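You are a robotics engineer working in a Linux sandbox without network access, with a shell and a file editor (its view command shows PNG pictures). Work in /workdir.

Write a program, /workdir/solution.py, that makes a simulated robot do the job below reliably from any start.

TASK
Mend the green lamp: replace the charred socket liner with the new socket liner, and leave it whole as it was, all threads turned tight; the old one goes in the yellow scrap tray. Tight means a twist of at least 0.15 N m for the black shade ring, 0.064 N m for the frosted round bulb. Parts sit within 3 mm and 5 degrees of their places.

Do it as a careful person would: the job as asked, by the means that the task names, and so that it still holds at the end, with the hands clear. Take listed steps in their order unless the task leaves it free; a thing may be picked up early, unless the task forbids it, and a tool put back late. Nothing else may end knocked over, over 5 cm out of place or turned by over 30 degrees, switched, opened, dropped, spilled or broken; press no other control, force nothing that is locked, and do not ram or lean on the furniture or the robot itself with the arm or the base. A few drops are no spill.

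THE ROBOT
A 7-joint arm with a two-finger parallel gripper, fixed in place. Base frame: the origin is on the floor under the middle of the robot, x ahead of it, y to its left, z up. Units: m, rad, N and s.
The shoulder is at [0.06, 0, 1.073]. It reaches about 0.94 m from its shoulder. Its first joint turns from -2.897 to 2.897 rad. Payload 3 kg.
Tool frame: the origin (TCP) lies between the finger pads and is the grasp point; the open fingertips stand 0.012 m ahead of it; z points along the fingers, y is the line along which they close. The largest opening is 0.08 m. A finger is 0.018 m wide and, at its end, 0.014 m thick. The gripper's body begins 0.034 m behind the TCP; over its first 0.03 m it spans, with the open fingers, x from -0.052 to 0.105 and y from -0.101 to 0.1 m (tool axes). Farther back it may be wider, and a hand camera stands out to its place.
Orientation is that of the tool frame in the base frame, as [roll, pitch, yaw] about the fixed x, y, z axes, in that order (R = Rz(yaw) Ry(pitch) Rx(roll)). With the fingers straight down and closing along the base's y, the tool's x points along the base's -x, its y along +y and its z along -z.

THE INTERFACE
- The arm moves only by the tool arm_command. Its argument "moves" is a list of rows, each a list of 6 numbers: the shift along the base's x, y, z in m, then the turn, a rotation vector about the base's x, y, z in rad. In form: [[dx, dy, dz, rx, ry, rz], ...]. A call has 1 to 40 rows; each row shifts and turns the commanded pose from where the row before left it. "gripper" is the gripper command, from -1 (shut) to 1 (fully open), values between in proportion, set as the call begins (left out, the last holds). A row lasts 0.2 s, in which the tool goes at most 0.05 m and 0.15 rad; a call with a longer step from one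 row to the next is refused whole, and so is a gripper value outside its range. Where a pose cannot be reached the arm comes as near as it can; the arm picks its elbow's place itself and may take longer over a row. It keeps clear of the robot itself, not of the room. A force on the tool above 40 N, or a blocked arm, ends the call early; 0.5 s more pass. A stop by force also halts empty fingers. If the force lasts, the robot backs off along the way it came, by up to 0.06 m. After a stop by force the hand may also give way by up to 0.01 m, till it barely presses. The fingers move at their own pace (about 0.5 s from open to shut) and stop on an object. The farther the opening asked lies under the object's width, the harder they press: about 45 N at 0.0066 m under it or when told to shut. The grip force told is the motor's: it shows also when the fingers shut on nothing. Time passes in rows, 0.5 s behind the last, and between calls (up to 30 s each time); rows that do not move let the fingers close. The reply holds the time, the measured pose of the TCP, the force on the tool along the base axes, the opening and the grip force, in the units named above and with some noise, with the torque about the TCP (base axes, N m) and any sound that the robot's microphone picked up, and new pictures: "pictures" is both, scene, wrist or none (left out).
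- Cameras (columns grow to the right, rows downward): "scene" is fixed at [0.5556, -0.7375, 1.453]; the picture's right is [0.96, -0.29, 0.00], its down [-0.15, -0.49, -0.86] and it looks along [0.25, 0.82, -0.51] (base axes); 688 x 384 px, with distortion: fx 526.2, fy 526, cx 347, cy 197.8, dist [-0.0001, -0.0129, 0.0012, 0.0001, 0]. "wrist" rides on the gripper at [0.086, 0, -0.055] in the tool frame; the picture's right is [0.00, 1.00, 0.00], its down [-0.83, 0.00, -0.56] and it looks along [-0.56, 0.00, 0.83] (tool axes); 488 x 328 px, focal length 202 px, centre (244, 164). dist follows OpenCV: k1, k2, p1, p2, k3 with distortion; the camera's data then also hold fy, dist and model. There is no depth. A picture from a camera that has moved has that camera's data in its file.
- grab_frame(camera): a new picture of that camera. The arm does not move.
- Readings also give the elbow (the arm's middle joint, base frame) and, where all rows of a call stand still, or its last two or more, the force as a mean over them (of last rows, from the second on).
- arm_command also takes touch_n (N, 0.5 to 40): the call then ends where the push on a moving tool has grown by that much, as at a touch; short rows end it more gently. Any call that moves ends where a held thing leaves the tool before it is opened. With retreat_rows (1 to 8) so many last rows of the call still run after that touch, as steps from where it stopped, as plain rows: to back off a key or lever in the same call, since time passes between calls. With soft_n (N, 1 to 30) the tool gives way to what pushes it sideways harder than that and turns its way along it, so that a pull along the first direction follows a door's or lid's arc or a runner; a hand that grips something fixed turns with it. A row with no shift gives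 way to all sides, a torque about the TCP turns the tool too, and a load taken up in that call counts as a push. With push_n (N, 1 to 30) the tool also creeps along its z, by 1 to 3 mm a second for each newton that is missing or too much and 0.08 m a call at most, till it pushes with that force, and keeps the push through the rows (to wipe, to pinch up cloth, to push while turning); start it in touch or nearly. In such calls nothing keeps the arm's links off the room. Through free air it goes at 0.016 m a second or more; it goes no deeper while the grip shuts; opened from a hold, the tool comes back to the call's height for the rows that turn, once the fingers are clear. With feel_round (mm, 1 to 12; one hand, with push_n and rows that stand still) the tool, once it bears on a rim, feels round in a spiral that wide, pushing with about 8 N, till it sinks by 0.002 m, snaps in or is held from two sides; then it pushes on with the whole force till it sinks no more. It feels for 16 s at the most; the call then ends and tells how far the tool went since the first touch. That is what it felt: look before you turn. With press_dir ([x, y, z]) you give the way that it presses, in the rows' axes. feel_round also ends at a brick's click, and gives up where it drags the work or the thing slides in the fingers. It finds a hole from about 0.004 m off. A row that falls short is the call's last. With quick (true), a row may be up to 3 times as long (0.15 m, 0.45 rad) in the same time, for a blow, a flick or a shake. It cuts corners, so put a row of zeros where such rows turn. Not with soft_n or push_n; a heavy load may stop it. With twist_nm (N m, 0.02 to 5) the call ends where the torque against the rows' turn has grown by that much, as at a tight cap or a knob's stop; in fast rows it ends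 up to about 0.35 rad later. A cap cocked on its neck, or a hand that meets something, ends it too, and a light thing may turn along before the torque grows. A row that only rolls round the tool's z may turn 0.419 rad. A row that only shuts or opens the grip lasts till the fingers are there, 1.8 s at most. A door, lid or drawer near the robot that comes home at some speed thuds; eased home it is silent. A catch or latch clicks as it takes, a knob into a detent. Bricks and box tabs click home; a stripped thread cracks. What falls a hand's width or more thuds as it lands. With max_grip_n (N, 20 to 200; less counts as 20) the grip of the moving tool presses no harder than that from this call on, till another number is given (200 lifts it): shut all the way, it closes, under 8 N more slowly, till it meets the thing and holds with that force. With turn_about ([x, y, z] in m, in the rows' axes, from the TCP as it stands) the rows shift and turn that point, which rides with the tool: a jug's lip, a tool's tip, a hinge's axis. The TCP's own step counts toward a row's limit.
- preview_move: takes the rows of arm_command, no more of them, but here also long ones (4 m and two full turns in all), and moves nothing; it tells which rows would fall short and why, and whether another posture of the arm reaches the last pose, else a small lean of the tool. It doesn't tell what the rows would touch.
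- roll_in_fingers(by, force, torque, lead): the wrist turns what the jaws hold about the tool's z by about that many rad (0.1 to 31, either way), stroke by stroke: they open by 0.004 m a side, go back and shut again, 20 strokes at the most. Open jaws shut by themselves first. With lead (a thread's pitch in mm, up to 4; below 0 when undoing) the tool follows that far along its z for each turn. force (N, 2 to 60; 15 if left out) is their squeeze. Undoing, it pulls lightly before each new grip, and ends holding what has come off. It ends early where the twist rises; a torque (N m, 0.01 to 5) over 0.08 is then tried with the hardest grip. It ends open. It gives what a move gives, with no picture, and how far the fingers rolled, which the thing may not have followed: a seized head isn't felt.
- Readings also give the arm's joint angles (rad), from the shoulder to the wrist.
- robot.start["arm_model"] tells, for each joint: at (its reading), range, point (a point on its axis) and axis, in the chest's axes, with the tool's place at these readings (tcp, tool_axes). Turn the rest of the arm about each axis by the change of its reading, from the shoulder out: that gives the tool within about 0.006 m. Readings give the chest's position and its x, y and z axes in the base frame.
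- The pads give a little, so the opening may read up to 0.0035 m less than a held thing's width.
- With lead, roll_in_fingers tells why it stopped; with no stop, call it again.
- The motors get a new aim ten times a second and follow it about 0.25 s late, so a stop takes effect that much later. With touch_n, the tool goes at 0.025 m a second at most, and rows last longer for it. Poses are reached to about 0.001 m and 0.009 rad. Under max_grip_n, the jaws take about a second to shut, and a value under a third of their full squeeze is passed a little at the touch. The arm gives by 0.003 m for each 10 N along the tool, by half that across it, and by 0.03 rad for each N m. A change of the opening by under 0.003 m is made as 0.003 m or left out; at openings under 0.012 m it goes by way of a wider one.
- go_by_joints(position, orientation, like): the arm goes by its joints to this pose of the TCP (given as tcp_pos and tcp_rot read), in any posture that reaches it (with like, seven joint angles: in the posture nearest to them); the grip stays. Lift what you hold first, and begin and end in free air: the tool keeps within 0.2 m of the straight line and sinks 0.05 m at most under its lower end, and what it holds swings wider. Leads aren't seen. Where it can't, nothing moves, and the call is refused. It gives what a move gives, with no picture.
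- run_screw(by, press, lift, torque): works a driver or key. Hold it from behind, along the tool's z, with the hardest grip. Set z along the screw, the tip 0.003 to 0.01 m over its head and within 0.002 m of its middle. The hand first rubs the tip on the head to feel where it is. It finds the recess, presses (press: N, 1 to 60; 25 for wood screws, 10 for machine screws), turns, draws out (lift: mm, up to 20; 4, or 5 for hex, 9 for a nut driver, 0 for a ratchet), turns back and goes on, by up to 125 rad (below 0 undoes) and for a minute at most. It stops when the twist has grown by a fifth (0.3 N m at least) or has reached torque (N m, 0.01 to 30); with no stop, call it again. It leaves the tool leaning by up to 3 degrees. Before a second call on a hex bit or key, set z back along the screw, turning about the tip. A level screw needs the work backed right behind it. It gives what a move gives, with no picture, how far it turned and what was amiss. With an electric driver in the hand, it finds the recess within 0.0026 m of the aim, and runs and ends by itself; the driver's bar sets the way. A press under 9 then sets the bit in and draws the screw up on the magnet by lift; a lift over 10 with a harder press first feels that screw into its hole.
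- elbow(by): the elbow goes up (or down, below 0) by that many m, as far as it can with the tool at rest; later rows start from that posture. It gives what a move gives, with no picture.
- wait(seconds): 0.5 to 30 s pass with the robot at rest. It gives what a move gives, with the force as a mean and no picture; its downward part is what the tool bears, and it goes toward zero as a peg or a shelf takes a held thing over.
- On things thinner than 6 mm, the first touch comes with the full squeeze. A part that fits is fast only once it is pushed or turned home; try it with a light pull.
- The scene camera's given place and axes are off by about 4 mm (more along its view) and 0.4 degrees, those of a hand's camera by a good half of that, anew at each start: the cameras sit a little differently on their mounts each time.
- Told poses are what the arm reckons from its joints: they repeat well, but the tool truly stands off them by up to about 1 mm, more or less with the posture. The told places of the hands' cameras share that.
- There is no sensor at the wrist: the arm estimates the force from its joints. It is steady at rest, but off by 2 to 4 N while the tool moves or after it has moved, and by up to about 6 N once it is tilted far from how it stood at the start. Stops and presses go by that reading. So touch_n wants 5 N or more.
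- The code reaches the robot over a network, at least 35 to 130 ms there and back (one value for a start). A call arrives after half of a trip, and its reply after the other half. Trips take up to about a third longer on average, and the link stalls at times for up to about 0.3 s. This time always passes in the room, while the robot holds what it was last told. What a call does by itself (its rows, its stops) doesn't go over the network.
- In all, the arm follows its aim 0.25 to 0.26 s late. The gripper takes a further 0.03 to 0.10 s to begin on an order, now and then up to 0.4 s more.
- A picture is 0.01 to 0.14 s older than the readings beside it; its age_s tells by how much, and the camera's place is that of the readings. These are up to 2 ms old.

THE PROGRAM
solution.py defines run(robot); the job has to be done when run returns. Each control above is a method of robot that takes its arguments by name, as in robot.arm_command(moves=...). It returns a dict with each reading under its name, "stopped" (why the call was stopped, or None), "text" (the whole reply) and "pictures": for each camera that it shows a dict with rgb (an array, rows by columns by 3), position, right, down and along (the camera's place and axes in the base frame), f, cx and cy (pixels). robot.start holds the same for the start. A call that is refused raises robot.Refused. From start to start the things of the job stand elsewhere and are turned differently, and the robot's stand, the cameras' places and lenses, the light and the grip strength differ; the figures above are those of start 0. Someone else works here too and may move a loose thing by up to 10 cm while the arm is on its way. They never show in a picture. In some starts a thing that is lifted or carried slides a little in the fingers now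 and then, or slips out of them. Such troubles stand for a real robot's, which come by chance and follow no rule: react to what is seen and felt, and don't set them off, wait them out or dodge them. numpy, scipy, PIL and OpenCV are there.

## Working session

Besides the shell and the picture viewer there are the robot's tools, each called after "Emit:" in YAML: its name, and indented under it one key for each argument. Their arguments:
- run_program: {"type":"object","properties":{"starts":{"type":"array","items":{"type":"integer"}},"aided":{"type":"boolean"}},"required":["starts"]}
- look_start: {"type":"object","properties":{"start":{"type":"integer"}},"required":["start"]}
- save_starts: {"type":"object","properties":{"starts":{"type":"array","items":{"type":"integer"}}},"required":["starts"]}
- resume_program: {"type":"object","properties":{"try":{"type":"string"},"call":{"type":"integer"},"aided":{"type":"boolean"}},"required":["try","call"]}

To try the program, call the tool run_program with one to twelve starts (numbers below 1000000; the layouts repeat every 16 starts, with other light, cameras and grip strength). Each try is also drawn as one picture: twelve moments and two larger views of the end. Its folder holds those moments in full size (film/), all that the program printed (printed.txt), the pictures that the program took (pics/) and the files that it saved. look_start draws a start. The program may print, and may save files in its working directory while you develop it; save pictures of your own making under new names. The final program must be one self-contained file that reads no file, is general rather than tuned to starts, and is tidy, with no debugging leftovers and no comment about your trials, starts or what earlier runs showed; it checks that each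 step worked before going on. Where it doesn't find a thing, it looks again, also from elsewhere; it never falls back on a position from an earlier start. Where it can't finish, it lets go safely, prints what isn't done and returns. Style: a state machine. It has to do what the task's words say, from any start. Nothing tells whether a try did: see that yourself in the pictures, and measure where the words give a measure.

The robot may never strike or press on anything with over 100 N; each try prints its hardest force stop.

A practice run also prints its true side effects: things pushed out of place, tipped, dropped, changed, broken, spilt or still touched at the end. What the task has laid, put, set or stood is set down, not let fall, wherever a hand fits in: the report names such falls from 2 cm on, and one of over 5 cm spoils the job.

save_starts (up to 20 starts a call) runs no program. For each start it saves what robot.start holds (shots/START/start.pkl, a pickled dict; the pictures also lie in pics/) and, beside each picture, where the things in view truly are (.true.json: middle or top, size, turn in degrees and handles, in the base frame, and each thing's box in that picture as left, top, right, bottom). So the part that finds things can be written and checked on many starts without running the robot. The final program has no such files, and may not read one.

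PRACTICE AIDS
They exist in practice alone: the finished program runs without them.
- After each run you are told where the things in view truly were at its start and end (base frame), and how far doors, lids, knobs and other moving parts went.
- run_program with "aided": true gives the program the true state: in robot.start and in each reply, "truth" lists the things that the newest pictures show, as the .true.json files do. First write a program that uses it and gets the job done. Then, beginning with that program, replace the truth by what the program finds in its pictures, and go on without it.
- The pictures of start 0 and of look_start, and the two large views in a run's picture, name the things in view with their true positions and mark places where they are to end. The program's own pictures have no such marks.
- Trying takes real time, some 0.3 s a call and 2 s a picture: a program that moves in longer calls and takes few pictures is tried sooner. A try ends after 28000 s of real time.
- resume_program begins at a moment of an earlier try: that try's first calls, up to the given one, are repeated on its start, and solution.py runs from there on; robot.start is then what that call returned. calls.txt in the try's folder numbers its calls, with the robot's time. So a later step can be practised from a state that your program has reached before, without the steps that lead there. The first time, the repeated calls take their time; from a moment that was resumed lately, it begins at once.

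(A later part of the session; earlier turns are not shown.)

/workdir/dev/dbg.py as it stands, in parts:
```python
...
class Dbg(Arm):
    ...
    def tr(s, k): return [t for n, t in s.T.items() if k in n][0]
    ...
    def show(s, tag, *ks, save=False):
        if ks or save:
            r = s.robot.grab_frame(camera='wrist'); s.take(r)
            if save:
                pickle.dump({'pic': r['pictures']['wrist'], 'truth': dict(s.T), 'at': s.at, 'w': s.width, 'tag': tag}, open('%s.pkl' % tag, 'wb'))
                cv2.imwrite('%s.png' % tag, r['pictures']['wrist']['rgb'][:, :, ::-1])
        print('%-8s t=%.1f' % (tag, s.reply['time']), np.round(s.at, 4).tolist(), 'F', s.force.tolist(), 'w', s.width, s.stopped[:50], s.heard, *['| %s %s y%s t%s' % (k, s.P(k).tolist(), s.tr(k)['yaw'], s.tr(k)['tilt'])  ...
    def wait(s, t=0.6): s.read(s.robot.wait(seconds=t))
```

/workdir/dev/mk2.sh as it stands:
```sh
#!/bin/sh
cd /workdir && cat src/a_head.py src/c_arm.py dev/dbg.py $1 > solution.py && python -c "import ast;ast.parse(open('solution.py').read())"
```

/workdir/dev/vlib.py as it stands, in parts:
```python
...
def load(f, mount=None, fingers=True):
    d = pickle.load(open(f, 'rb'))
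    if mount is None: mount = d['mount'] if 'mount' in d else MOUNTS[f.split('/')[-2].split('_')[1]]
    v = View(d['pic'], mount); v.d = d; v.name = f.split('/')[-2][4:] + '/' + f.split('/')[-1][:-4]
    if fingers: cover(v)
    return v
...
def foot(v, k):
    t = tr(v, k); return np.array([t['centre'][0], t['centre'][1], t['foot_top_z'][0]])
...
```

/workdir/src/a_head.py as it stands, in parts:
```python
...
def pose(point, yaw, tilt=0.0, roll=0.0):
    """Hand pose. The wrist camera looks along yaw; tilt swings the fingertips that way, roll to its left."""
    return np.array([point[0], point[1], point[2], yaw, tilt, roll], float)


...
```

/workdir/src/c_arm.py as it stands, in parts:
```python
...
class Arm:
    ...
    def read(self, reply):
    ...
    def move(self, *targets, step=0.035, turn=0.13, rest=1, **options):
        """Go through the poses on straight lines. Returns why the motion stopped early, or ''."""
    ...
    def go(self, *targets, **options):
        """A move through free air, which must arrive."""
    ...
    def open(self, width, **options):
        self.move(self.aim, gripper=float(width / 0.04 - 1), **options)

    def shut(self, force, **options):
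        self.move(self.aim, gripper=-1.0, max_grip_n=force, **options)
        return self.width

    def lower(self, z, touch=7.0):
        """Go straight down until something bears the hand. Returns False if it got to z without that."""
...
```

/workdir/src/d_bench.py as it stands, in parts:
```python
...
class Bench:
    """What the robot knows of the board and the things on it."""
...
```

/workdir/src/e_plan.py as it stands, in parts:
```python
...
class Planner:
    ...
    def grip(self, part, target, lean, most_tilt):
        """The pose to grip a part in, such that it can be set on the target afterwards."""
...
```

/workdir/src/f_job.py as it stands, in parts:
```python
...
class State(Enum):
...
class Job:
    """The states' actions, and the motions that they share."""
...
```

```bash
        arm.go(arm.within_reach(at_height(pose(over, bearing), arm.aim[2])), gripper=1.0)
        views = []
        for turn, tilt in ((-1.5, 0.0), (3.0, 0.0), (1.5, 0.0), (0.0, 0.0), (0.0, 0.5)):
            arm.go(arm.within_reach(pose(over, bearing + turn, tilt)))
            views.append(self.look())
        self.mount, dome = calibrate(views, dome)
        overview.remount(self.mount)
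        views.append(overview)
        self.bench = Bench(dome, views)
        self.planner = Planner(arm, self.bench)
        for thing in self.bench.things:
            if thing.lost:
                self.bench.find(thing, views)

    def find_dome(self):
        """Go to where the scene camera shows the board, or else look round for it, and find the dome on it."""
        arm = self.arm
        level = self.start[2] - 0.3
        board = board_in(View(self.robot.grab_frame(camera="scene")["pictures"]["scene"]), level)
        stands = [self.lookout(board)] if board else []
        stands += [at_height(pose(arm.shoulder + 0.45 * heading(angle), angle), self.start[2])
                   for angle in (0.0, 0.7, 1.4, 0.0, -0.7, -1.4)]
        arm.go(at_height(arm.aim, self.start[2]))
        for stand in stands:
            arm.go(stand)
            board = board_in(self.look(), level)
            for along in (0.0, -0.12, 0.12) if board else ():
                arm.go(self.lookout(board, along))
                view = self.look()
                dome = dome_in(view)
                if dome:
                    return view, dome
        raise Setback("the lamp is nowhere to be seen")

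    def dome_off(self):
        self.carry(self.bench.dome, lambda: self.planner.parking(self.bench.dome))

    def bulb_out(self):
        bench = self.bench
        self.carry(bench.bulb, lambda: Place(bench.block.place.foot * FLAT + bench.level * UP), bench.block, 0.04)
        if apart(bench.bulb.place.foot, bench.block.place.foot) > 0.007:
            raise Setback("the bulb does not stand in its block")

    def shade_off(self):
        self.carry(self.bench.shade, lambda: self.planner.parking(self.bench.shade))

    def old_liner_out(self):
        bench = self.bench
        if bench.held or not bench.scrapped():
            self.carry(bench.old, lambda: Place(bench.tray.place.along(0.004)), bench.tray, 0.3)
        if not bench.scrapped():
            raise Setback("the charred liner is not in the tray")

    def new_liner_in(self):
        self.put_on_lamp(self.bench.new, 0.004, 0.004)

    def shade_on(self):
        self.put_on_lamp(self.bench.shade, 0.004, 0.004)

    def ring_tight(self):
        arm, shade = self.arm, self.bench.shade
        hand = self.reach_for(shade, lambda: shade.place, 0.0, 0.0)
        arm.shut(shade.force)
        arm.heard = ""
        for depth in (0.008, 0.011):
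            if "snap" not in arm.heard:
                arm.move(at_height(arm.aim, arm.at[2] - depth), step=0.002)
        arm.move(at_height(arm.aim, arm.at[2]))
        if "snap" not in arm.heard and self.gives(0.002):
            raise Setback("the shell has not snapped home")
        arm.open(shade.opening)
        arm.go(at_height(hand, arm.at[2] + 0.0015))
        self.twist(shade, self.RING_TORQUE, 0.06)
        self.review(shade)

    def bulb_in(self):
        arm, bench, bulb = self.arm, self.bench, self.bench.bulb

        def thread_start():
            return bench.seat(bulb, 0.007)

        self.take(bulb, thread_start)
        self.set_down(bulb, thread_start, bench.base)
        bulb.seated = True
        if np.abs(arm.aim[4:]).max() > 0.02:
            arm.open(bulb.width + 0.005)
            arm.go(pose(thread_start().along(bulb.grip), arm.aim[3]))
        if not any("twist" in arm.roll(by=18, force=15, torque=0.08, lead=self.THREAD_PITCH) for _ in range(2)):
            raise Setback("the bulb does not get tight")
        arm.go(pose(bench.base.place.foot * FLAT + arm.at[2] * UP, arm.bearing(arm.at) + 0.8))
        self.twist(bulb, self.BULB_TORQUE, 0.03)
        over = bench.height_in_lamp(bulb, self.review(bulb))
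        if over is None or over > 0.003:
            raise Setback("the bulb is not fully home")

    def dome_on(self):
        self.put_on_lamp(self.bench.dome, 0.002, 0.003)

    def check(self):
        """A last look, from well clear of everything. Returns the states that have to be gone through again."""
        bench = self.bench
        self.travel(self.lookout(bench.board, 0.1 * bench.tray_side() @ bench.board.axes[0], 0.14))
        view = self.review(bench.base)
        for thing in (bench.tray, bench.old):
            if not bench.follow(thing, view):
                self.search(thing, view)
        return [] if bench.scrapped() else [State.OLD_LINER_OUT, State.CHECK]

    # ---- troubles

    def recover(self):
        """Note what has been lost, let go of what is not free, and lift the hand."""
        arm, bench = self.arm, self.bench
        arm.read(self.robot.wait(seconds=1.0))
        arm.aim = arm.at.copy()
        if bench is None:
            return
        if bench.held and arm.width < bench.held.width / 2:
            bench.held.lost = True
            bench.release(arm.at)
        if not bench.held:
            arm.open(min(arm.width + 0.012, 0.08))
        if arm.at[2] < bench.level + 0.24:
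            arm.move(arm.within_reach(raised(arm.aim, HOVER)), step=0.015)

    def give_up(self):
        """Set what is still held back where it came from, and draw the hand away."""
        arm, bench = self.arm, self.bench
        if bench and bench.held:
            self.travel(raised(self.taken_from, HOVER))
            arm.lower(self.taken_from[2] - 0.02)
            self.withdraw(bench.held)
            bench.release(self.taken_from)
        arm.move(arm.within_reach(at_height(arm.aim, self.start[2])), step=0.02)


def run(robot):
    job = Job(robot)
    actions = {State.SURVEY: job.survey, State.DOME_OFF: job.dome_off, State.BULB_OUT: job.bulb_out,
               State.SHADE_OFF: job.shade_off, State.OLD_LINER_OUT: job.old_liner_out,
               State.NEW_LINER_IN: job.new_liner_in, State.SHADE_ON: job.shade_on, State.RING_TIGHT: job.ring_tight,
               State.BULB_IN: job.bulb_in, State.DOME_ON: job.dome_on, State.CHECK: job.check}
    pending, tries = list(State), Counter()
    while pending and tries[pending[0]] < 6:
        state = pending[0]
        tries[state] += 1
        try:
            job.find_lost()
            pending[:1] = actions[state]() or []
        except (Setback, robot.Refused) as trouble:
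            print(f"Trying to {state.value}: {trouble}")
            with suppress(Setback, robot.Refused):
                job.recover()
    if not pending:
        print("The lamp is mended, and the charred liner is in the scrap tray.")
        return
    with suppress(Setback, robot.Refused):
        job.give_up()
    print("Not done: " + "; ".join(state.value for state in pending))
EOF
python - <<'EOF'
p='/workdir/src/a_head.py'; s=open(p).read()
s=s.replace("from collections import Counter, namedtuple\nfrom enum import Enum\n","from collections import Counter\nfrom contextlib import suppress\nfrom enum import Enum\nfrom functools import lru_cache\n")
open(p,'w').write(s)
p='/workdir/src/c_arm.py'; s=open(p).read()
s=s.replace("def hand_points(width):","@lru_cache\ndef hand_points(width):")
open(p,'w').write(s)
EOF
cat > dev/v14.py <<'EOF'
from vlib import *
import json
class FakeRobot:
    def __init__(s, n): s.start = pickle.load(open('/workdir/shots/%d/start.pkl' % n, 'rb'))
B0 = true_bench('021_start0'); L0 = B0.base.place.foot.copy()
import copy
def layout(n, shift=(0,0)):
    T = json.load(open('/workdir/shots/%d/pics/000_scene.true.json' % (n))); T = T if isinstance(T, list) else T.get('things', T)
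    g = lambda k: [np.array(t['centre']) for t in T if k in t['name'] and 'centre' in t][0]
    L = g('dome') * FLAT + 0.751 * UP; B = true_bench('021_start0'); d = L - L0
    for t in B.things:
        if t.place: t.place = Place(t.place.foot + d); t.lost = False
    B.new.place = Place(g('new') - 0.017 * UP + shift[0]*U + shift[1]*V); B.new.lost = False
    B.board = copy.copy(B.board); B.board.middle = B.board.middle + d; B.clutter = B.clutter + d
    B.clutter = B.clutter[apart(B.clutter, L + -0.155 * U + 0.037 * V) > 0.03]
    return B, L
def simulate(n, shift=(0,0)):
    arm = Arm(FakeRobot(n)); B, L = layout(n, shift); P = Planner(arm, B); arm.aim = pose(L + 0.25 * UP, arm.bearing(L))
    print(n, 'r=%.3f bearing %.2f' % (apart(L, arm.shoulder), arm.bearing(L)), 'liner', uv(B.new.place.foot, L).round())
    def gap(part, h):
        pts = carried(hand_points(part.opening), h); pts = np.vstack([pts + dz * UP for dz in (0, .02, .04)])
        return min(B.gaps(pts, part) + B.wall_gaps(pts)) * 1000
    def move(part, target, lean=0.0, seated=False):
        t0 = time.time(); tg = target(); h = P.grip(part, tg, lean, part.tilt); g1 = gap(part, h); t1 = time.time()
        arm.aim = raised(h, HOVER); B.pick_up(part, part.place.seen_from(h), h); tg = target()
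        e = P.release(part, tg, lean); g2 = gap(part, e); w = P.way(raised(e, HOVER), part.width); B.release(e); part.seated = seated; arm.aim = raised(e, HOVER)
        print('   %-6s' % part.name[:6], 'to', uv(tg.foot, L).round()[:2], 'pick', np.array([h[3] - arm.bearing(h), h[4], h[5]]), 'gap %.0f slack %.0f' % (g1, arm.slack(h) * 1000), '| put', np.array([e[3] - arm.bearing(e), e[4], e[5]]), 'gap %.0f slack %.0f' % (g2, arm.slack(e) * 1000), 'spin %.2f' % wrap(part.spin), 'top %.0f' % ((max(x[2] for x in w) - .751) * 1000), 't %.1f %.1f' % (t1 - t0, time.time() - t1))
    try:
        move(B.dome, lambda: P.parking(B.dome))
        move(B.bulb, lambda: Place(B.block.place.foot), 0.04)
        move(B.shade, lambda: P.parking(B.shade))
        print('      gaps liner-dome %.0f liner-shade %.0f dome-shade %.0f' % tuple(1000 * x for x in (apart(B.new.place.foot, B.dome.place.foot) - .076, apart(B.new.place.foot, B.shade.place.foot) - .076, apart(B.shade.place.foot, B.dome.place.foot) - .124)))
        move(B.old, lambda: Place(B.tray.place.along(0.004)), 0.3)
        for p in (B.new, B.shade, B.bulb, B.dome): move(p, lambda: B.seat(p), seated=True)
    except Setback as e: print('   SETBACK', e)
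if __name__ == '__main__':
    for n in map(int, sys.argv[1:]): simulate(n)
EOF
cd dev; python v14.py 0 12 4 5 7
```

```text
0 r=0.648 bearing 0.48 liner [-156.   37.    0.]
   dome   to [-68. 134.] pick [ 0.05 -0.    0.  ] gap 22 slack 153 | put [-0.09  0.    0.  ] gap 30 slack 41 spin -0.00 top 259 t 0.2 0.2
   bulb   to [115. -25.] pick [ 1.62 -0.    0.  ] gap 24 slack 156 | put [1.79 0.   0.  ] gap 4 slack 131 spin 0.00 top 180 t 0.1 0.0
   shade  to [-246.  -44.] pick [0.44 0.   0.  ] gap 16 slack 155 | put [0.05 0.   0.  ] gap 24 slack 221 spin 0.00 top 139 t 0.2 0.1
      gaps liner-dome 55 liner-shade 45 dome-shade 128
   charre to [218. -10.] pick [-0.35 -0.    0.  ] gap 7 slack 155 | put [-0.05  0.    0.  ] gap 5 slack 62 spin 0.00 top 131 t 1.0 0.1
   new li to [0. 0.] pick [-0.46 -0.    0.  ] gap 15 slack 141 | put [-0.21  0.    0.  ] gap 9 slack 155 spin 0.00 top 131 t 1.1 0.0
   shade  to [0. 0.] pick [-0.61  0.    0.  ] gap 24 slack 221 | put [-0.21  0.    0.  ] gap 16 slack 155 spin 0.00 top 139 t 0.1 0.1
   bulb   to [0. 0.] pick [ 1.79 -0.    0.  ] gap 4 slack 131 | put [1.62 0.   0.  ] gap 24 slack 156 spin 0.00 top 180 t 0.1 0.0
   dome   to [0. 0.] pick [ 0.04 -0.    0.  ] gap 27 slack 41 | put [0.18 0.   0.  ] gap 22 slack 153 spin 0.00 top 259 t 0.2 0.1
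12 r=0.792 bearing 0.53 liner [-221.  -38.    0.]
   dome   to [-137.   55.] pick [-0.01  0.2   0.  ] gap 21 slack 51 | put [-0.19  0.2   0.  ] gap 19 slack 17 spin 0.00 top 259 t 0.3 0.1
   bulb   to [115. -25.] pick [1.56 0.   0.  ] gap 24 slack 12 | put [ 1.71 -0.   -0.02] gap 4 slack 2 spin 0.00 top 180 t 0.0 0.1
   shade  to [-296.   35.] pick [0.38 0.1  0.  ] gap 16 slack 30 | put [0.01 0.1  0.  ] gap 18 slack 10 spin 0.00 top 139 t 0.2 0.1
      gaps liner-dome 49 liner-shade 29 dome-shade 36
   charre to [218. -10.] pick [-0.53  0.3   0.  ] gap 7 slack 58 | put [-0.28  0.4   0.03] gap 4 slack 1 spin 0.00 top 131 t 1.1 0.1
   new li to [0. 0.] pick [0.1 0.2 0. ] gap 14 slack 103 | put [0.38 0.2  0.  ] gap 8 slack 46 spin 0.00 top 131 t 0.7 0.0
   shade  to [0. 0.] pick [0.01 0.1  0.  ] gap 18 slack 10 | put [0.38 0.1  0.  ] gap 16 slack 30 spin 0.00 top 139 t 0.1 0.0
   bulb   to [0. 0.] pick [ 1.71 -0.01 -0.04] gap 4 slack 4 | put [ 1.56  0.   -0.04] gap 23 slack 20 spin 0.00 top 180 t 0.1 0.0
   dome   to [0. 0.] pick [0.07 0.2  0.  ] gap 17 slack 17 | put [0.25 0.2  0.  ] gap 21 slack 49 spin 0.00 top 259 t 0.2 0.1
4 r=0.770 bearing 0.72 liner [-163.  -25.    0.]
   dome   to [-117.   95.] pick [0.19 0.4  0.  ] gap 20 slack 107 | put [0.05 0.4  0.  ] gap 12 slack 8 spin 0.00 top 259 t 0.5 0.1
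   bulb   to [115. -25.] pick [1.37 0.   0.  ] gap 24 slack 35 | put [1.53 0.   0.  ] gap 4 slack 41 spin 0.00 top 180 t 0.1 0.0
   shade  to [-286.  -24.] pick [0.46 0.   0.  ] gap 16 slack 34 | put [0.08 0.   0.  ] gap 24 slack 18 spin 0.00 top 139 t 0.2 0.1
      gaps liner-dome 52 liner-shade 47 dome-shade 82
   charre to [218. -10.] pick [-0.59 -0.    0.  ] gap 7 slack 34 | put [-0.32  0.04  0.01] gap 5 slack 4 spin 0.00 top 131 t 1.0 0.1
   new li to [0. 0.] pick [-0.81 -0.    0.  ] gap 16 slack 47 | put [-0.59  0.    0.  ] gap 9 slack 34 spin 0.00 top 131 t 0.8 0.1
   shade  to [0. 0.] pick [-0.96  0.    0.  ] gap 24 slack 18 | put [-0.59  0.    0.  ] gap 16 slack 34 spin 0.00 top 139 t 0.1 0.1
   bulb   to [0. 0.] pick [1.53 0.   0.  ] gap 4 slack 41 | put [1.37 0.   0.  ] gap 24 slack 35 spin 0.00 top 180 t 0.1 0.1
   dome   to [0. 0.] pick [0.05 0.4  0.  ] gap 12 slack 8 | put [0.19 0.4  0.  ] gap 20 slack 107 spin 0.00 top 259 t 0.6 0.1
5 r=0.774 bearing 0.66 liner [-200.  -29.    0.]
   dome   to [-127.   75.] pick [-0.   0.3  0. ] gap 21 slack 87 | put [-0.17  0.3   0.  ] gap 15 slack 14 spin 0.00 top 259 t 0.4 0.2
   bulb   to [115. -25.] pick [1.44 0.   0.  ] gap 24 slack 30 | put [1.59 0.   0.  ] gap 4 slack 29 spin 0.00 top 180 t 0.1 0.1
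   shade  to [-296.   16.] pick [0.39 0.1  0.  ] gap 16 slack 48 | put [0.01 0.1  0.  ] gap 23 slack 10 spin 0.00 top 139 t 0.2 0.1
      gaps liner-dome 51 liner-shade 29 dome-shade 54
   charre to [218. -10.] pick [-0.53  0.1   0.  ] gap 7 slack 46 | put [-0.26  0.14  0.01] gap 5 slack 4 spin 0.00 top 131 t 1.4 0.1
   new li to [0. 0.] pick [-1.45 -0.    0.  ] gap 10 slack 52 | put [-1.18  0.    0.  ] gap 9 slack 29 spin 0.00 top 131 t 0.9 0.1
   shade  to [0. 0.] pick [-0.25  0.1   0.  ] gap 23 slack 9 | put [0.13 0.1  0.  ] gap 16 slack 49 spin 0.00 top 139 t 0.2 0.1
   bulb   to [0. 0.] pick [ 1.59 -0.    0.  ] gap 4 slack 29 | put [1.44 0.   0.  ] gap 24 slack 30 spin 0.00 top 180 t 0.1 0.0
   dome   to [0. 0.] pick [0.1 0.3 0. ] gap 16 slack 15 | put [0.26 0.3  0.  ] gap 21 slack 85 spin 0.00 top 259 t 0.4 0.1
7 r=0.570 bearing 0.70 liner [-87. -28.   0.]
   dome   to [-187.   45.] pick [ 0.08 -0.    0.  ] gap 22 slack 231 | put [-0.22  0.    0.  ] gap 30 slack 175 spin 0.00 top 259 t 0.2 0.2
   bulb   to [115. -25.] pick [1.39 0.   0.  ] gap 24 slack 234 | put [1.6 0.  0. ] gap 4 slack 234 spin 0.00 top 180 t 0.1 0.0
   shade  to [-68. 134.] pick [0.08 0.   0.  ] gap 16 slack 234 | put [-0.03  0.    0.  ] gap 19 slack 96 spin 0.00 top 139 t 0.2 0.1
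      gaps liner-dome 47 liner-shade 87 dome-shade 24
   charre to [218. -10.] pick [-0.57 -0.    0.  ] gap 7 slack 233 | put [-0.21  0.    0.  ] gap 5 slack 179 spin 0.00 top 131 t 1.0 0.1
   new li to [0. 0.] pick [-1.51 -0.    0.  ] gap 12 slack 253 | put [-1.36  0.    0.  ] gap 9 slack 233 spin 0.00 top 131 t 0.7 0.0
   shade  to [0. 0.] pick [-0.42  0.    0.  ] gap 18 slack 96 | put [-0.31  0.    0.  ] gap 16 slack 234 spin 0.00 top 139 t 0.1 0.0
   bulb   to [0. 0.] pick [ 1.6 -0.   0. ] gap 4 slack 234 | put [1.39 0.   0.  ] gap 24 slack 234 spin 0.00 top 180 t 0.1 0.0
   dome   to [0. 0.] pick [ 0.04 -0.    0.  ] gap 30 slack 175 | put [0.35 0.   0.  ] gap 22 slack 231 spin 0.00 top 259 t 0.1 0.1
```

```bash
cd /workdir; cat > dev/hook.py <<'EOF'


# ---- dev hook
import pickle, traceback, time as _time
_run = run
_KEYS = dict(base='base', dome='dome', bulb='bulb', shade='shell', old='charred', new='new')
_U = np.array([1, -1, 0]) / 2 ** .5; _V = np.array([1, 1, 0]) / 2 ** .5
def run(robot):
    log = open('log.txt', 'w'); T = {}; S = dict(n=0, state='', job=None, t=0.0, pic=None, now=[], worst={})
    def say(*a): print('%5.0f' % S['t'], *a, file=log, flush=True)
    def take(r):
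        S['now'] = []
        for t in r.get('truth') or []:
            if 'centre' in t and 'size' in t: T[t['name']] = t; S['now'].append(t['name'])
    class Proxy:
        start = robot.start; Refused = robot.Refused
        def __getattr__(s, name):
            f = getattr(robot, name)
            def call(**k):
                if 'before_call' in globals(): before_call(S, robot, name, k)
                r = f(**k); S['t'] = r.get('time', S['t']); S['calls'] = S.get('calls', 0) + 1
                if name == 'grab_frame': take(r); S['pic'] = r['pictures'].get('wrist')
                elif r.get('stopped') or 'heard' in r['text'] or name != 'arm_command':
                    say('      #%d' % S['calls'], name[:4], r['tcp_pos'], 'w', r['gripper_width'], 'F', r['ft_force'], (r['stopped'] or '')[:64], *[l for l in r['text'].split('\n') if l.startswith(('heard', 'fingers'))])
                return r
            return call
    def wrap_method(cls, name, after):
        f = getattr(cls, name)
        def g(s, *a, **k):
            r = f(s, *a, **k); after(s, r, *a, **k); return r
        setattr(cls, name, g)
    def true_foot(key):
        for n, t in T.items():
            if key in n and n in S['now']: return np.array([t['centre'][0], t['centre'][1], t['foot_top_z'][0]]), t['tilt']
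        return None, None
    def looked(job, view):
        S['n'] += 1; S['job'] = job; b = job.bench
        bel = {t.name: (t.place.foot, t.place.axis, t.seated, t.lost) for t in b.things if t.place} if b else {}
        pickle.dump(dict(pic=S['pic'], truth=dict(T), now=S['now'], at=job.arm.at, w=job.arm.width, tag=S['state'], mount=job.mount, beliefs=bel, held=b and b.held and b.held.name), open('%02d_%s.pkl' % (S['n'], S['state']), 'wb'))
        say('  look %02d #%d' % (S['n'], S['calls']), np.round(job.arm.at, 3).tolist(), 'w', job.arm.width, *(['grip', np.round(b.grip.foot * 1000, 1), np.round(b.grip.axis, 3)] if b and b.held else []))
    def reviewed(job, view, main):
        out = []
        for a, k in _KEYS.items():
            th = getattr(job.bench, a); p, tilt = true_foot(k)
            if p is not None and th.place and (th is main or th is job.bench.held or a == 'base'): out.append('%s %s%s' % (a, np.round((th.place.foot - p) * 1000, 1).tolist(), ' tilt %d' % tilt if tilt else ''))
        say('    review', main and main.name, '| err', *out)
    wrap_method(Job, 'look', looked); wrap_method(Job, 'review', reviewed)
    _match = Bench.match
    def match(s, thing, view, guess, *a, **k):
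        p, sup = _match(s, thing, view, guess, *a, **k)
        if sup < 0.65 or np.linalg.norm(p.foot - guess.foot) > 0.0025: say('      match', thing.name, '%.2f' % sup, np.round((p.foot - guess.foot) * 1000, 1), 'lean %.3f' % p.lean)
        return p, sup
    Bench.match = match
    _search = Job.search
    def search(s, thing, view):
        old = thing.place and thing.place.foot.round(3); say('  SEARCH', thing.name, old); _search(s, thing, view)
        say('  found', thing.place.foot.round(3)); print('t=%.0f %s searched %s: %s -> %s lean %.2f' % (S['t'], S['state'], thing.name, old, thing.place.foot.round(3), thing.place.lean))
    Job.search = search
    for st in State:
        def make(st, f):
            def g(job):
                S['state'] = st.name.lower(); say(st.name, '#%d' % S.get('calls', 0))
                try: r = f(job)
                except Setback as e: say('  SETBACK', e); print('t=%.0f' % S['t'], end=' '); raise
                if st is State.SURVEY:
                    L = job.bench.base.place.foot; say('  mount', np.round(job.mount * 1000, 1), 'lamp', L.round(4), *['| %s %s' % (t.name, np.round([(t.place.foot - L) @ _U, (t.place.foot - L) @ _V, t.place.foot[2]], 3)) for t in job.bench.things[5:] if t.place])
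                return r
            setattr(Job, st.name.lower(), g)
        make(st, getattr(Job, st.name.lower()))
    try: _run(Proxy())
    except Exception: print(traceback.format_exc()); say(traceback.format_exc())
    print('t=%.0f calls %d pics %d' % (S['t'], S.get('calls', 0), S['n']))
EOF
cat > dev/build.sh <<'EOF'
#!/bin/sh
# build.sh [extra files...]
cd /workdir && cat src/a_head.py src/b_vision.py src/b_shapes.py src/c_arm.py src/d_bench.py src/e_plan.py src/f_job.py "$@" > solution.py && python -c "import ast;ast.parse(open('solution.py').read())" && wc -l solution.py
EOF
chmod +x dev/build.sh; dev/build.sh dev/hook.py; python -m pyflakes solution.py 2>/dev/null | head; cd dev; python v14.py 1 2 3 6 8 9 10 11 13 14 15 | grep -E "^[0-9]|SETBACK|gaps|gap [0-3] "
```

```text
1240 solution.py
1 r=0.635 bearing 0.55 liner [-141.   74.    0.]
      gaps liner-dome 46 liner-shade 44 dome-shade 58
2 r=0.683 bearing 0.57 liner [-122.   23.    0.]
      gaps liner-dome 48 liner-shade 48 dome-shade 114
3 r=0.576 bearing 0.62 liner [-85.  52.   0.]
      gaps liner-dome 47 liner-shade 44 dome-shade 55
6 r=0.635 bearing 0.55 liner [-129.    8.    0.]
      gaps liner-dome 47 liner-shade 64 dome-shade 30
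8 r=0.635 bearing 0.55 liner [-132.  -93.  -11.]
      gaps liner-dome 51 liner-shade 160 dome-shade 30
9 r=0.724 bearing 0.65 liner [-218.  -28.    0.]
      gaps liner-dome 47 liner-shade 45 dome-shade 34
10 r=0.674 bearing 0.64 liner [-188.   45.    0.]
      gaps liner-dome 52 liner-shade 49 dome-shade 128
11 r=0.781 bearing 0.60 liner [-186.  -16.    0.]
      gaps liner-dome 54 liner-shade 41 dome-shade 67
13 r=0.675 bearing 0.64 liner [-179.  -36.    0.]
      gaps liner-dome 109 liner-shade 49 dome-shade 33
14 r=0.774 bearing 0.66 liner [-101.   21.    0.]
      gaps liner-dome 43 liner-shade 129 dome-shade 24
15 r=0.769 bearing 0.72 liner [-170.  -14.    0.]
      gaps liner-dome 45 liner-shade 50 dome-shade 90
```

Emit:
run_program:
  starts: [16]
  aided: true

```text
start 16: the program ran to its end; ended at 433 s after 177 calls; force stops 1, the hardest at 40 N; side effects: none; picture: runs/027_start16/film.png
truly, at the start (base frame, m): new socket liner middle [0.552, 0.433, 0.768], turned 11.0 degrees; green enamel shade middle [0.636, 0.297, 0.831], turned -45.0 degrees; opal lamp dome middle [0.636, 0.297, 0.886], turned -45.0 degrees; yellow scrap tray top [0.783, 0.136, 0.755], turned 45.0 degrees; green lamp base middle [0.636, 0.297, 0.795], turned -45.0 degrees; lamp repair board middle [0.682, 0.357, 0.754], turned -45.0 degrees
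truly, at the end (base frame, m): green enamel shade middle [0.637, 0.297, 0.831], turned -53.0 degrees; opal lamp dome middle [0.637, 0.297, 0.886], turned -45.0 degrees; charred socket liner middle [0.785, 0.137, 0.772], turned -45.0 degrees; yellow scrap tray top [0.784, 0.136, 0.755], turned 45.0 degrees; green lamp base middle [0.637, 0.297, 0.795], turned -48.0 degrees; yellow scrap tray middle [0.784, 0.136, 0.762], turned -45.0 degrees; brown lamp plug middle [0.781, 0.282, 0.758], turned 45.0 degrees; lamp repair board middle [0.682, 0.357, 0.754], turned -45.0 degrees; brown lamp cord middle [0.827, 0.265, 0.754]
t=128 Trying to unscrew the bulb: the bulb has not come off its thread
The lamp is mended, and the charred liner is in the scrap tray.
t=433 calls 177 pics 44
```

```bash
cd /workdir; cut -c1-190 runs/027_start16/log.txt
```

```text
    0 SURVEY #0
    3   look 01 #4 [0.527, 0.136, 1.094, 0.786, -0.004, -0.002] w 0.08
    5   look 02 #6 [0.518, 0.187, 1.094, 0.784, -0.003, -0.002] w 0.08
   10   look 03 #9 [0.635, 0.297, 0.98, -1.023, 0.002, 0.005] w 0.08
   13   look 04 #11 [0.635, 0.297, 0.979, 3.479, -0.002, 0.002] w 0.08
   15   look 05 #13 [0.635, 0.297, 0.979, 1.978, 0.004, 0.0] w 0.08
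   17   look 06 #15 [0.635, 0.297, 0.979, 0.475, 0.003, 0.002] w 0.08
   18   look 07 #17 [0.635, 0.297, 0.98, 0.479, 0.496, 0.001] w 0.08
   18       match new liner 0.00 [0. 0. 0.] lean 0.000
   18       match new liner 0.00 [0. 0. 0.] lean 0.000
   18       match new liner 0.00 [0. 0. 0.] lean 0.000
   18       match new liner 0.00 [0. 0. 0.] lean 0.000
   18       match new liner 0.00 [0. 0. 0.] lean 0.000
   18       match new liner 0.00 [0. 0. 0.] lean 0.000
   18   mount [-0.4  0.   2.5 -0.5 -0.7  0.4] lamp [0.6367 0.297  0.7507] | scrap tray [ 0.22  -0.012  0.751] | bulb block [ 0.114 -0.024  0.751] | new liner [-0.154  0.036  0.752]
   18 DOME_OFF #17
   30   look 08 #19 [0.636, 0.297, 0.98, 0.529, -0.002, -0.002] w 0.05
   30     review dome | err base [0.6, 0.3, -0.3] dome [0.6, 0.3, -0.3]
   38   look 09 #24 [0.636, 0.297, 0.98, 0.529, -0.002, -0.002] w 0.0222 grip [-0.4 -0.2 86.5] [ 0.002 -0.006 -1.   ]
   38     review None | err base [0.6, 0.3, -0.3] dome [0.2, -0.4, 0.1]
   43   look 10 #26 [0.681, 0.443, 0.893, 0.529, -0.002, -0.0] w 0.0222 grip [-0.2 -0.5 86.7] [ 0.003 -0.006 -1.   ]
   43     review None | err base [0.6, 0.3, -0.3] dome [0.1, 0.2, 0.1]
   48       #28 arm_ [0.6808, 0.4434, 0.8374] w 0.0222 F [-0.7, 0.1, -1.7] stopped in row 13: the force on the tool changed by as much as w
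   49       #29 arm_ [0.6808, 0.4433, 0.8374] w 0.0222 F [-0.7, -0.3, -1.7] stopped in row 2: the force on the tool changed by as much as wa
   52   look 11 #32 [0.681, 0.443, 0.892, 0.529, -0.0, -0.0] w 0.0502
   52     review dome | err base [0.6, 0.3, -0.3] dome [0.3, 0.3, -0.3]
   52 BULB_OUT #32
   56   look 12 #34 [0.637, 0.297, 0.93, 2.093, -0.0, 0.004] w 0.0622
   56     review bulb | err base [0.8, 0.1, -0.3] bulb [0.8, 0.1, -0.3]
   56       match bulb 1.00 [ 0.4 -0.2 -3.6] lean 0.000
  128       #37 roll [0.637, 0.2974, 0.883] w 0.0648 F [1.1, -0.4, -1.2]  fingers rolled: -14.835
  128   SETBACK the bulb has not come off its thread
  130       #38 wait [0.637, 0.2975, 0.883] w 0.0648 F [1.0, -0.3, -1.1] 
  132 BULB_OUT #40
  137   look 13 #42 [0.637, 0.298, 0.932, 2.096, 0.002, 0.004] w 0.0618
  137     review bulb | err base [0.7, -0.1, -0.3] bulb [0.7, -0.1, -6.9]
  137       match bulb 0.98 [ 0.3 -0.2  3.2] lean 0.001
  139   look 14 #44 [0.637, 0.298, 0.938, 2.096, 0.002, 0.004] w 0.0618
  139     review bulb | err base [0.7, -0.2, -0.3] bulb [0.7, -0.2, -0.1]
  139       match bulb 0.99 [ 0.3 -0.2  3.1] lean 0.001
  152       #47 roll [0.6365, 0.2972, 0.8884] w 0.0438 F [0.2, -0.9, -1.5] it has come off its thread and is still held fingers rolled: -2.269
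  153   look 15 #49 [0.637, 0.297, 0.944, 4.362, -0.0, 0.002] w 0.0436 grip [-0.  -0.4 53.5] [ 0.004  0.    -1.   ]
  153     review None | err base [0.7, -0.2, -0.3] bulb [0.3, 0.3, 0.5]
  159   look 16 #51 [0.7, 0.199, 0.86, 2.236, -0.002, -0.001] w 0.0432 grip [-1.2  0.  53.6] [ 0.016 -0.006 -1.   ]
  159     review bulb block | err base [0.7, -0.2, -0.3] bulb [-0.1, 0.5, -0.3]
  164       #53 arm_ [0.7005, 0.1977, 0.804] w 0.0432 F [0.4, -0.7, 0.2] stopped in row 13: the force on the tool changed by as much as w
  165       #54 arm_ [0.7005, 0.1977, 0.804] w 0.0432 F [0.1, -0.3, 0.7] stopped in row 2: the force on the tool changed by as much as wa
  168   look 17 #57 [0.7, 0.198, 0.859, 2.102, -0.002, -0.001] w 0.0622
  168     review bulb | err base [0.7, -0.2, -0.3] bulb [1.0, 0.2, -0.1]
  168 SHADE_OFF #57
  171   look 18 #59 [0.637, 0.297, 0.89, 0.918, -0.0, 0.0] w 0.0592
  171     review shade | err base [1.0, -0.2, -0.3] shade [1.0, -0.2, -0.3]
  176       #61 arm_ [0.6377, 0.2975, 0.834] w 0.0592 F [-0.8, -1.0, 0.9] stopped in row 13: the force on the tool changed by as much as w
  177       #62 arm_ [0.6375, 0.2972, 0.8338] w 0.0592 F [-1.0, -0.8, 0.8] stopped in row 2: the force on the tool changed by as much as wa
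  182       #66 arm_ [0.6369, 0.2973, 0.8372] w 0.0484 F [0.2, 2.1, -2.3]  heard: pop
  184   look 19 #68 [0.638, 0.297, 0.892, 0.924, -0.0, -0.003] w 0.0484 grip [ 0.7 -0.5 29.3] [ 0.006 -0.003 -1.   ]
  184     review None | err base [1.0, -0.2, -0.3] shade [0.7, -0.3, -0.2]
  189   look 20 #70 [0.429, 0.445, 0.835, 0.924, -0.0, 0.004] w 0.0484 grip [ 0.6 -0.8 29.4] [ 0.006 -0.003 -1.   ]
  189     review None | err base [1.0, -0.2, -0.3] shade [0.8, 0.2, -0.6]
  196       #72 arm_ [0.4281, 0.4451, 0.78] w 0.0484 F [-0.8, -1.3, -0.6] stopped in row 13: the force on the tool changed by as much as w
  197       #73 arm_ [0.4279, 0.4448, 0.78] w 0.0484 F [-0.4, -1.7, -0.8] stopped in row 2: the force on the tool changed by as much as wa
  199   look 21 #76 [0.428, 0.445, 0.835, 0.922, -0.0, 0.004] w 0.0604
  199     review shade | err base [1.0, -0.2, -0.3] shade [0.8, 0.2, -0.3]
  199 OLD_LINER_OUT #76
  204   look 22 #78 [0.637, 0.297, 0.881, 0.004, -0.001, 0.002] w 0.0364
  204     review charred liner | err base [0.2, 0.5, -0.3] old [0.2, 0.5, -0.3]
  212   look 23 #83 [0.636, 0.297, 0.882, 0.006, -0.0, 0.002] w 0.0276 grip [ 1.  -0.9 21.9] [ 0.004 -0.008 -1.   ]
  212     review None | err base [0.2, 0.5, -0.3] old [-0.5, -0.5, 0.2]
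  216   look 24 #85 [0.785, 0.134, 0.832, 0.006, -0.0, 0.002] w 0.0276 grip [ 0.9 -0.8 21.4] [ 0.005 -0.009 -1.   ]
  216     review scrap tray | err base [0.2, 0.5, -0.3] old [0.5, -0.7, 0.1]
  222       #87 arm_ [0.7861, 0.1374, 0.7765] w 0.0276 F [0.8, -0.3, 0.6] stopped in row 13: the force on the tool changed by as much as w
  223       #88 arm_ [0.7865, 0.1374, 0.7765] w 0.0276 F [0.6, -0.1, 0.3] stopped in row 2: the force on the tool changed by as much as wa
  225   look 25 #91 [0.785, 0.137, 0.831, 0.006, -0.0, 0.002] w 0.0356
  225     review charred liner | err base [0.2, 0.5, -0.3] old [0.0, -0.2, 0.3]
  225 NEW_LINER_IN #91
  231   look 26 #93 [0.554, 0.432, 0.828, 0.006, -0.001, 0.002] w 0.0396
  231     review new liner | err base [0.2, 0.5, -0.3] new [-0.3, 0.5, 0.7]
  239   look 27 #98 [0.553, 0.434, 0.828, 0.006, -0.0, 0.002] w 0.0276 grip [-0.2 -0.7 22.6] [ 0.002 -0.014 -1.   ]
  239     review None | err base [0.2, 0.5, -0.3] new [-0.1, 0.0, 0.3] tilt 1
  242   look 28 #100 [0.637, 0.298, 0.882, 0.006, -0.0, 0.002] w 0.0276 grip [-0.3 -0.6 23. ] [ 0.002 -0.015 -1.   ]
  242     review lamp | err base [0.2, 0.1, -0.3] new [0.6, -0.4, -0.1] tilt 1
  248       #103 arm_ [0.6364, 0.2978, 0.8274] w 0.0278 F [0.2, 0.2, -1.3] stopped in row 13: the force on the tool changed by as much as w
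  250       #104 arm_ [0.6363, 0.2978, 0.8274] w 0.0278 F [0.2, 0.4, -0.7] stopped in row 2: the force on the tool changed by as much as wa
  252   look 29 #107 [0.636, 0.298, 0.883, -0.004, -0.0, 0.002] w 0.0398
  252     review new liner | err base [0.2, 0.1, -0.3] new [-0.7, 0.2, 0.7]
  252 SHADE_ON #107
  256   look 30 #109 [0.428, 0.444, 0.835, -0.004, -0.0, 0.002] w 0.0598
  256     review shade | err base [0.2, 0.1, -0.3] shade [0.6, 0.3, -0.3]
  260       #111 arm_ [0.4273, 0.4437, 0.7802] w 0.0598 F [-0.6, -0.4, 0.2] stopped in row 13: the force on the tool changed by as much as w
  261       #112 arm_ [0.4274, 0.4438, 0.7801] w 0.0598 F [-0.8, -0.8, 1.0] stopped in row 2: the force on the tool changed by as much as wa
  265   look 31 #116 [0.428, 0.444, 0.836, -0.004, -0.0, 0.002] w 0.0476 grip [ 0.2 -0.6 30.5] [ 0.006 -0.004 -1.   ]
  265     review None | err base [0.2, 0.1, -0.3] shade [0.3, 0.2, -0.4]
  270   look 32 #118 [0.637, 0.298, 0.89, -0.004, -0.0, 0.002] w 0.0476 grip [ 0.3 -0.9 30.6] [ 0.007 -0.004 -1.   ]
  270     review lamp | err base [0.2, 0.1, -0.3] shade [-0.1, 0.2, -0.7]
  277       #120 arm_ [0.6367, 0.2978, 0.8366] w 0.0476 F [-1.0, -0.7, 0.1] stopped in row 13: the force on the tool changed by as much as w
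  278       #121 arm_ [0.6367, 0.2978, 0.8366] w 0.0476 F [-0.6, -0.6, 0.1] stopped in row 2: the force on the tool changed by as much as wa
  280   look 33 #124 [0.637, 0.298, 0.891, -0.004, -0.0, 0.002] w 0.0596
  280     review shade | err base [0.2, 0.1, -0.3] shade [-0.4, 0.4, 0.2]
  280 RING_TIGHT #124
  282   look 34 #126 [0.637, 0.298, 0.889, -0.004, -0.0, 0.002] w 0.0596
  282     review shade | err base [0.8, 0.3, -0.3] shade [-0.2, 0.3, -1.3]
  287       #128 arm_ [0.6368, 0.2979, 0.8353] w 0.0596 F [-0.7, -1.8, 0.2] stopped in row 13: the force on the tool changed by as much as w
  288       #129 arm_ [0.6368, 0.298, 0.8353] w 0.0596 F [-0.4, -1.4, 0.1] stopped in row 2: the force on the tool changed by as much as wa
  294       #133 arm_ [0.6367, 0.2978, 0.8343] w 0.0476 F [0.1, -1.5, -0.4] stopped in row 3: the force on the tool passed its limit at 40 N heard: snap
  299       #138 arm_ [0.6378, 0.2976, 0.8353] w 0.0476 F [1.6, 0.2, -0.5] stopped in row 4: the torque grew by the amount asked; the comma
  302   look 35 #141 [0.638, 0.298, 0.89, -0.173, -0.0, 0.002] w 0.0596
  302     review shade | err base [-0.6, 0.4, -0.3] shade [-0.6, 0.4, -0.3]
  302 BULB_IN #141
  307   look 36 #143 [0.701, 0.199, 0.859, 2.1, -0.002, 0.002] w 0.0626
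  307     review bulb | err base [-0.6, 0.4, -0.3] bulb [1.2, 0.2, -0.1]
  315   look 37 #148 [0.701, 0.199, 0.859, 2.229, -0.002, 0.002] w 0.0428 grip [-0.7  0.2 52.8] [ 0.011 -0.012 -1.   ]
  315     review None | err base [0.4, 0.4, -0.3] bulb [0.2, -0.2, 0.1] tilt 1
  322   look 38 #150 [0.636, 0.297, 0.937, -1.037, -0.0, -0.002] w 0.0428 grip [-1.2  0.  53.1] [ 0.011 -0.018 -1.   ]
  322     review lamp | err base [0.9, 0.4, -0.3] bulb [0.8, -0.7, -0.7]
  327       #152 arm_ [0.6365, 0.298, 0.8827] w 0.0428 F [-1.0, 0.2, 0.2] stopped in row 13: the force on the tool changed by as much as w
  328       #153 arm_ [0.6365, 0.298, 0.8827] w 0.0428 F [-0.4, 0.5, -0.6] stopped in row 2: the force on the tool changed by as much as wa
  400       #154 roll [0.6372, 0.2977, 0.8753] w 0.0652 F [0.9, -0.2, -1.6] the twist at the wrist rose to the torque asked for fingers rolled: 15.568
  405       #157 arm_ [0.637, 0.298, 0.8757] w 0.0432 F [-0.2, -0.6, -1.0] stopped in row 3: the torque grew by the amount asked; the comma
  408   look 39 #160 [0.637, 0.298, 0.93, 1.241, 0.002, -0.004] w 0.0622
  408     review bulb | err base [-0.2, 0.2, -0.3] bulb [-0.2, -0.2, 6.6]
  408       match bulb 0.88 [ 0.2 -0.3 -3.7] lean 0.000
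  408 DOME_ON #160
  410   look 40 #162 [0.682, 0.443, 0.893, 0.664, -0.004, -0.001] w 0.0492
  410     review dome | err base [-0.2, 0.2, -0.3] dome [0.4, 0.2, -0.1]
  417   look 41 #167 [0.681, 0.442, 0.893, 0.655, -0.002, -0.001] w 0.0226 grip [-0.1  0.6 86.5] [ 0.005 -0.016 -1.   ]
  417     review None | err base [-0.2, 0.2, -0.3] dome [0.0, -0.2, 0.4] tilt 1
  422   look 42 #169 [0.637, 0.297, 0.979, 0.655, -0.002, -0.001] w 0.0226 grip [-0.4  0.6 86.7] [ 0.003 -0.015 -1.   ]
  422     review lamp | err base [-0.2, 0.2, -0.3] dome [0.1, 0.2, 0.3] tilt 1
  427       #171 arm_ [0.6372, 0.2968, 0.9243] w 0.0226 F [0.0, -1.3, 0.6] stopped in row 13: the force on the tool changed by as much as w
  428       #172 arm_ [0.6375, 0.2969, 0.9243] w 0.0224 F [-0.4, -1.9, -0.2] stopped in row 2: the force on the tool changed by as much as wa
  431   look 43 #175 [0.637, 0.296, 0.979, 0.653, -0.005, -0.002] w 0.0496
  431     review dome | err base [-0.2, 0.2, -0.3] dome [0.7, -0.3, -0.0]
  431 CHECK #175
  433   look 44 #177 [0.653, 0.188, 1.041, 0.788, -0.003, 0.004] w 0.0496
  433     review lamp | err base [0.5, 0.1, -0.3]
```

View /workdir/runs/027_start16/film.png

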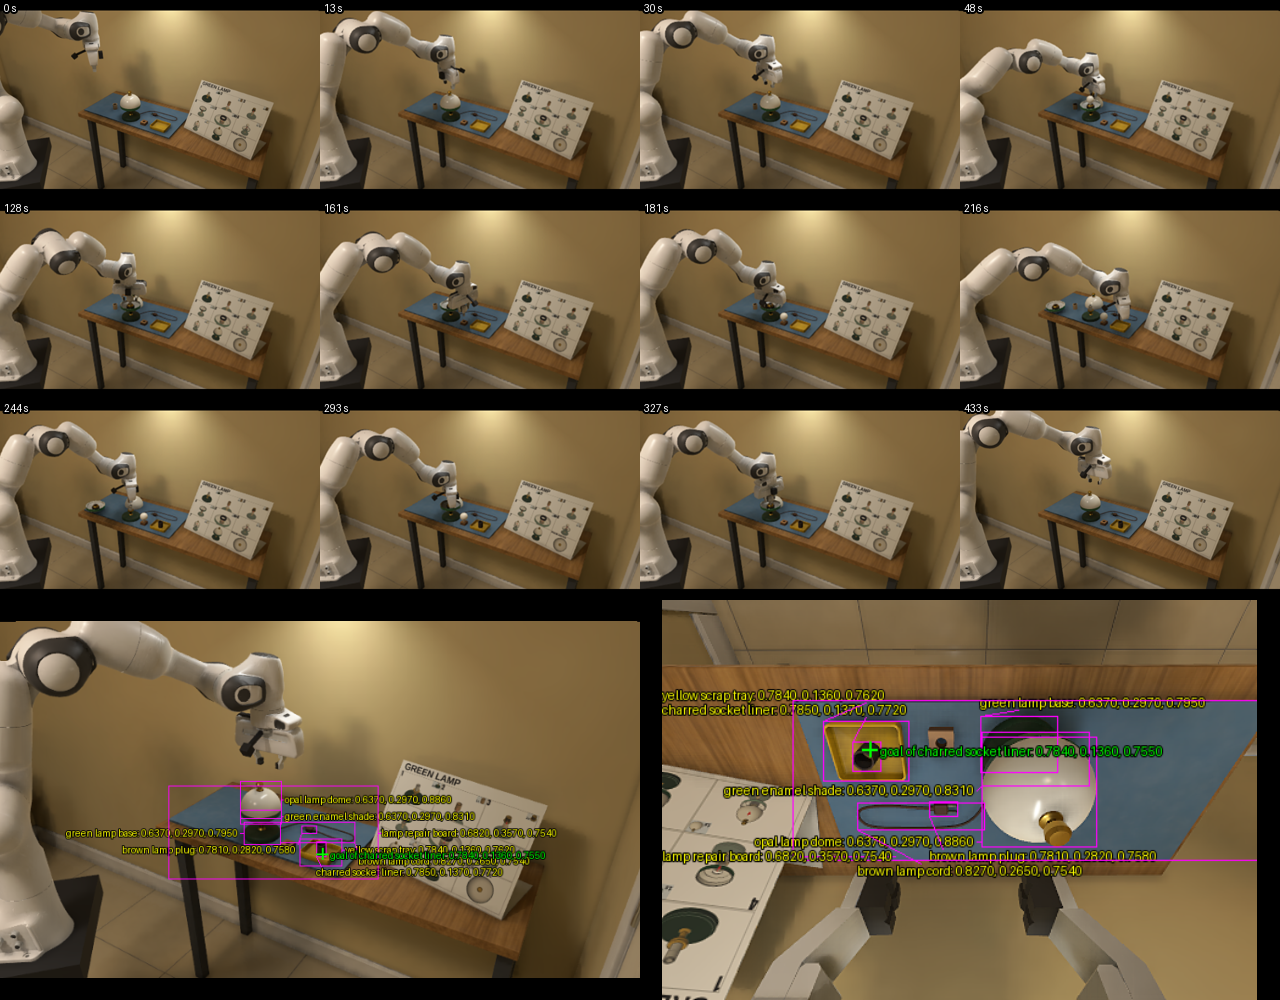

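```bash
cd /workdir; sed -n 150,158p runs/027_start16/calls.txt; cat > dev/e20.py <<'EOF'
def run(robot):
    a = Dbg(robot); a.wait(); a.show('start', 'base', 'bulb')
    a.go(pose(a.at[:3], 1.6)); h = a.aim.copy()
    # free-air twists: does the stop come falsely?
    for tq in (0.04, 0.06, 0.08, 0.11):
        a.go(h); y = a.at[3]; why = a.move(pose(h, h[3] - 0.4), turn=0.03, twist_nm=tq, rest=0); print('free', tq, round(a.at[3] - y, 3), why[:50], a.reply['moment'])
    a.go(h); a.wait(); m0 = a.reply['moment'][2]; a.shut(25); a.wait(); print('shut', a.reply['moment'][2] - m0)
    for k in range(40):
        a.move(pose(a.aim, a.aim[3] - 0.015), rest=3); a.show('Mz %.2f' % (a.reply['moment'][2] - m0), 'bulb', 'base')
        if a.tr('base')['yaw'] < -54: break
EOF
dev/mk2.sh dev/e20.py; python - <<'EOF'
import pickle,glob,numpy as np
r=[]
for f in glob.glob('/workdir/shots/*/start.pkl'):
    s=pickle.load(open(f,'rb')); r.append(list(s['chest position'])+list(s['tcp_pos']))
print(np.min(r,0),np.max(r,0))
EOF
```

```text
150 322.2 s grab_frame
151 323.6 s arm_command
152 326.9 s arm_command
153 328.1 s arm_command
154 399.5 s roll_in_fingers
155 402.3 s arm_command
156 404.1 s arm_command
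157 405.1 s arm_command
158 406.3 s arm_command
[-2.0000e-04 -2.0000e-04  1.0728e+00  1.2830e-01 -1.2180e-01  1.0440e+00] [2.0000e-04 2.0000e-04 1.0733e+00 5.4740e-01 5.1800e-01 1.1361e+00]
```

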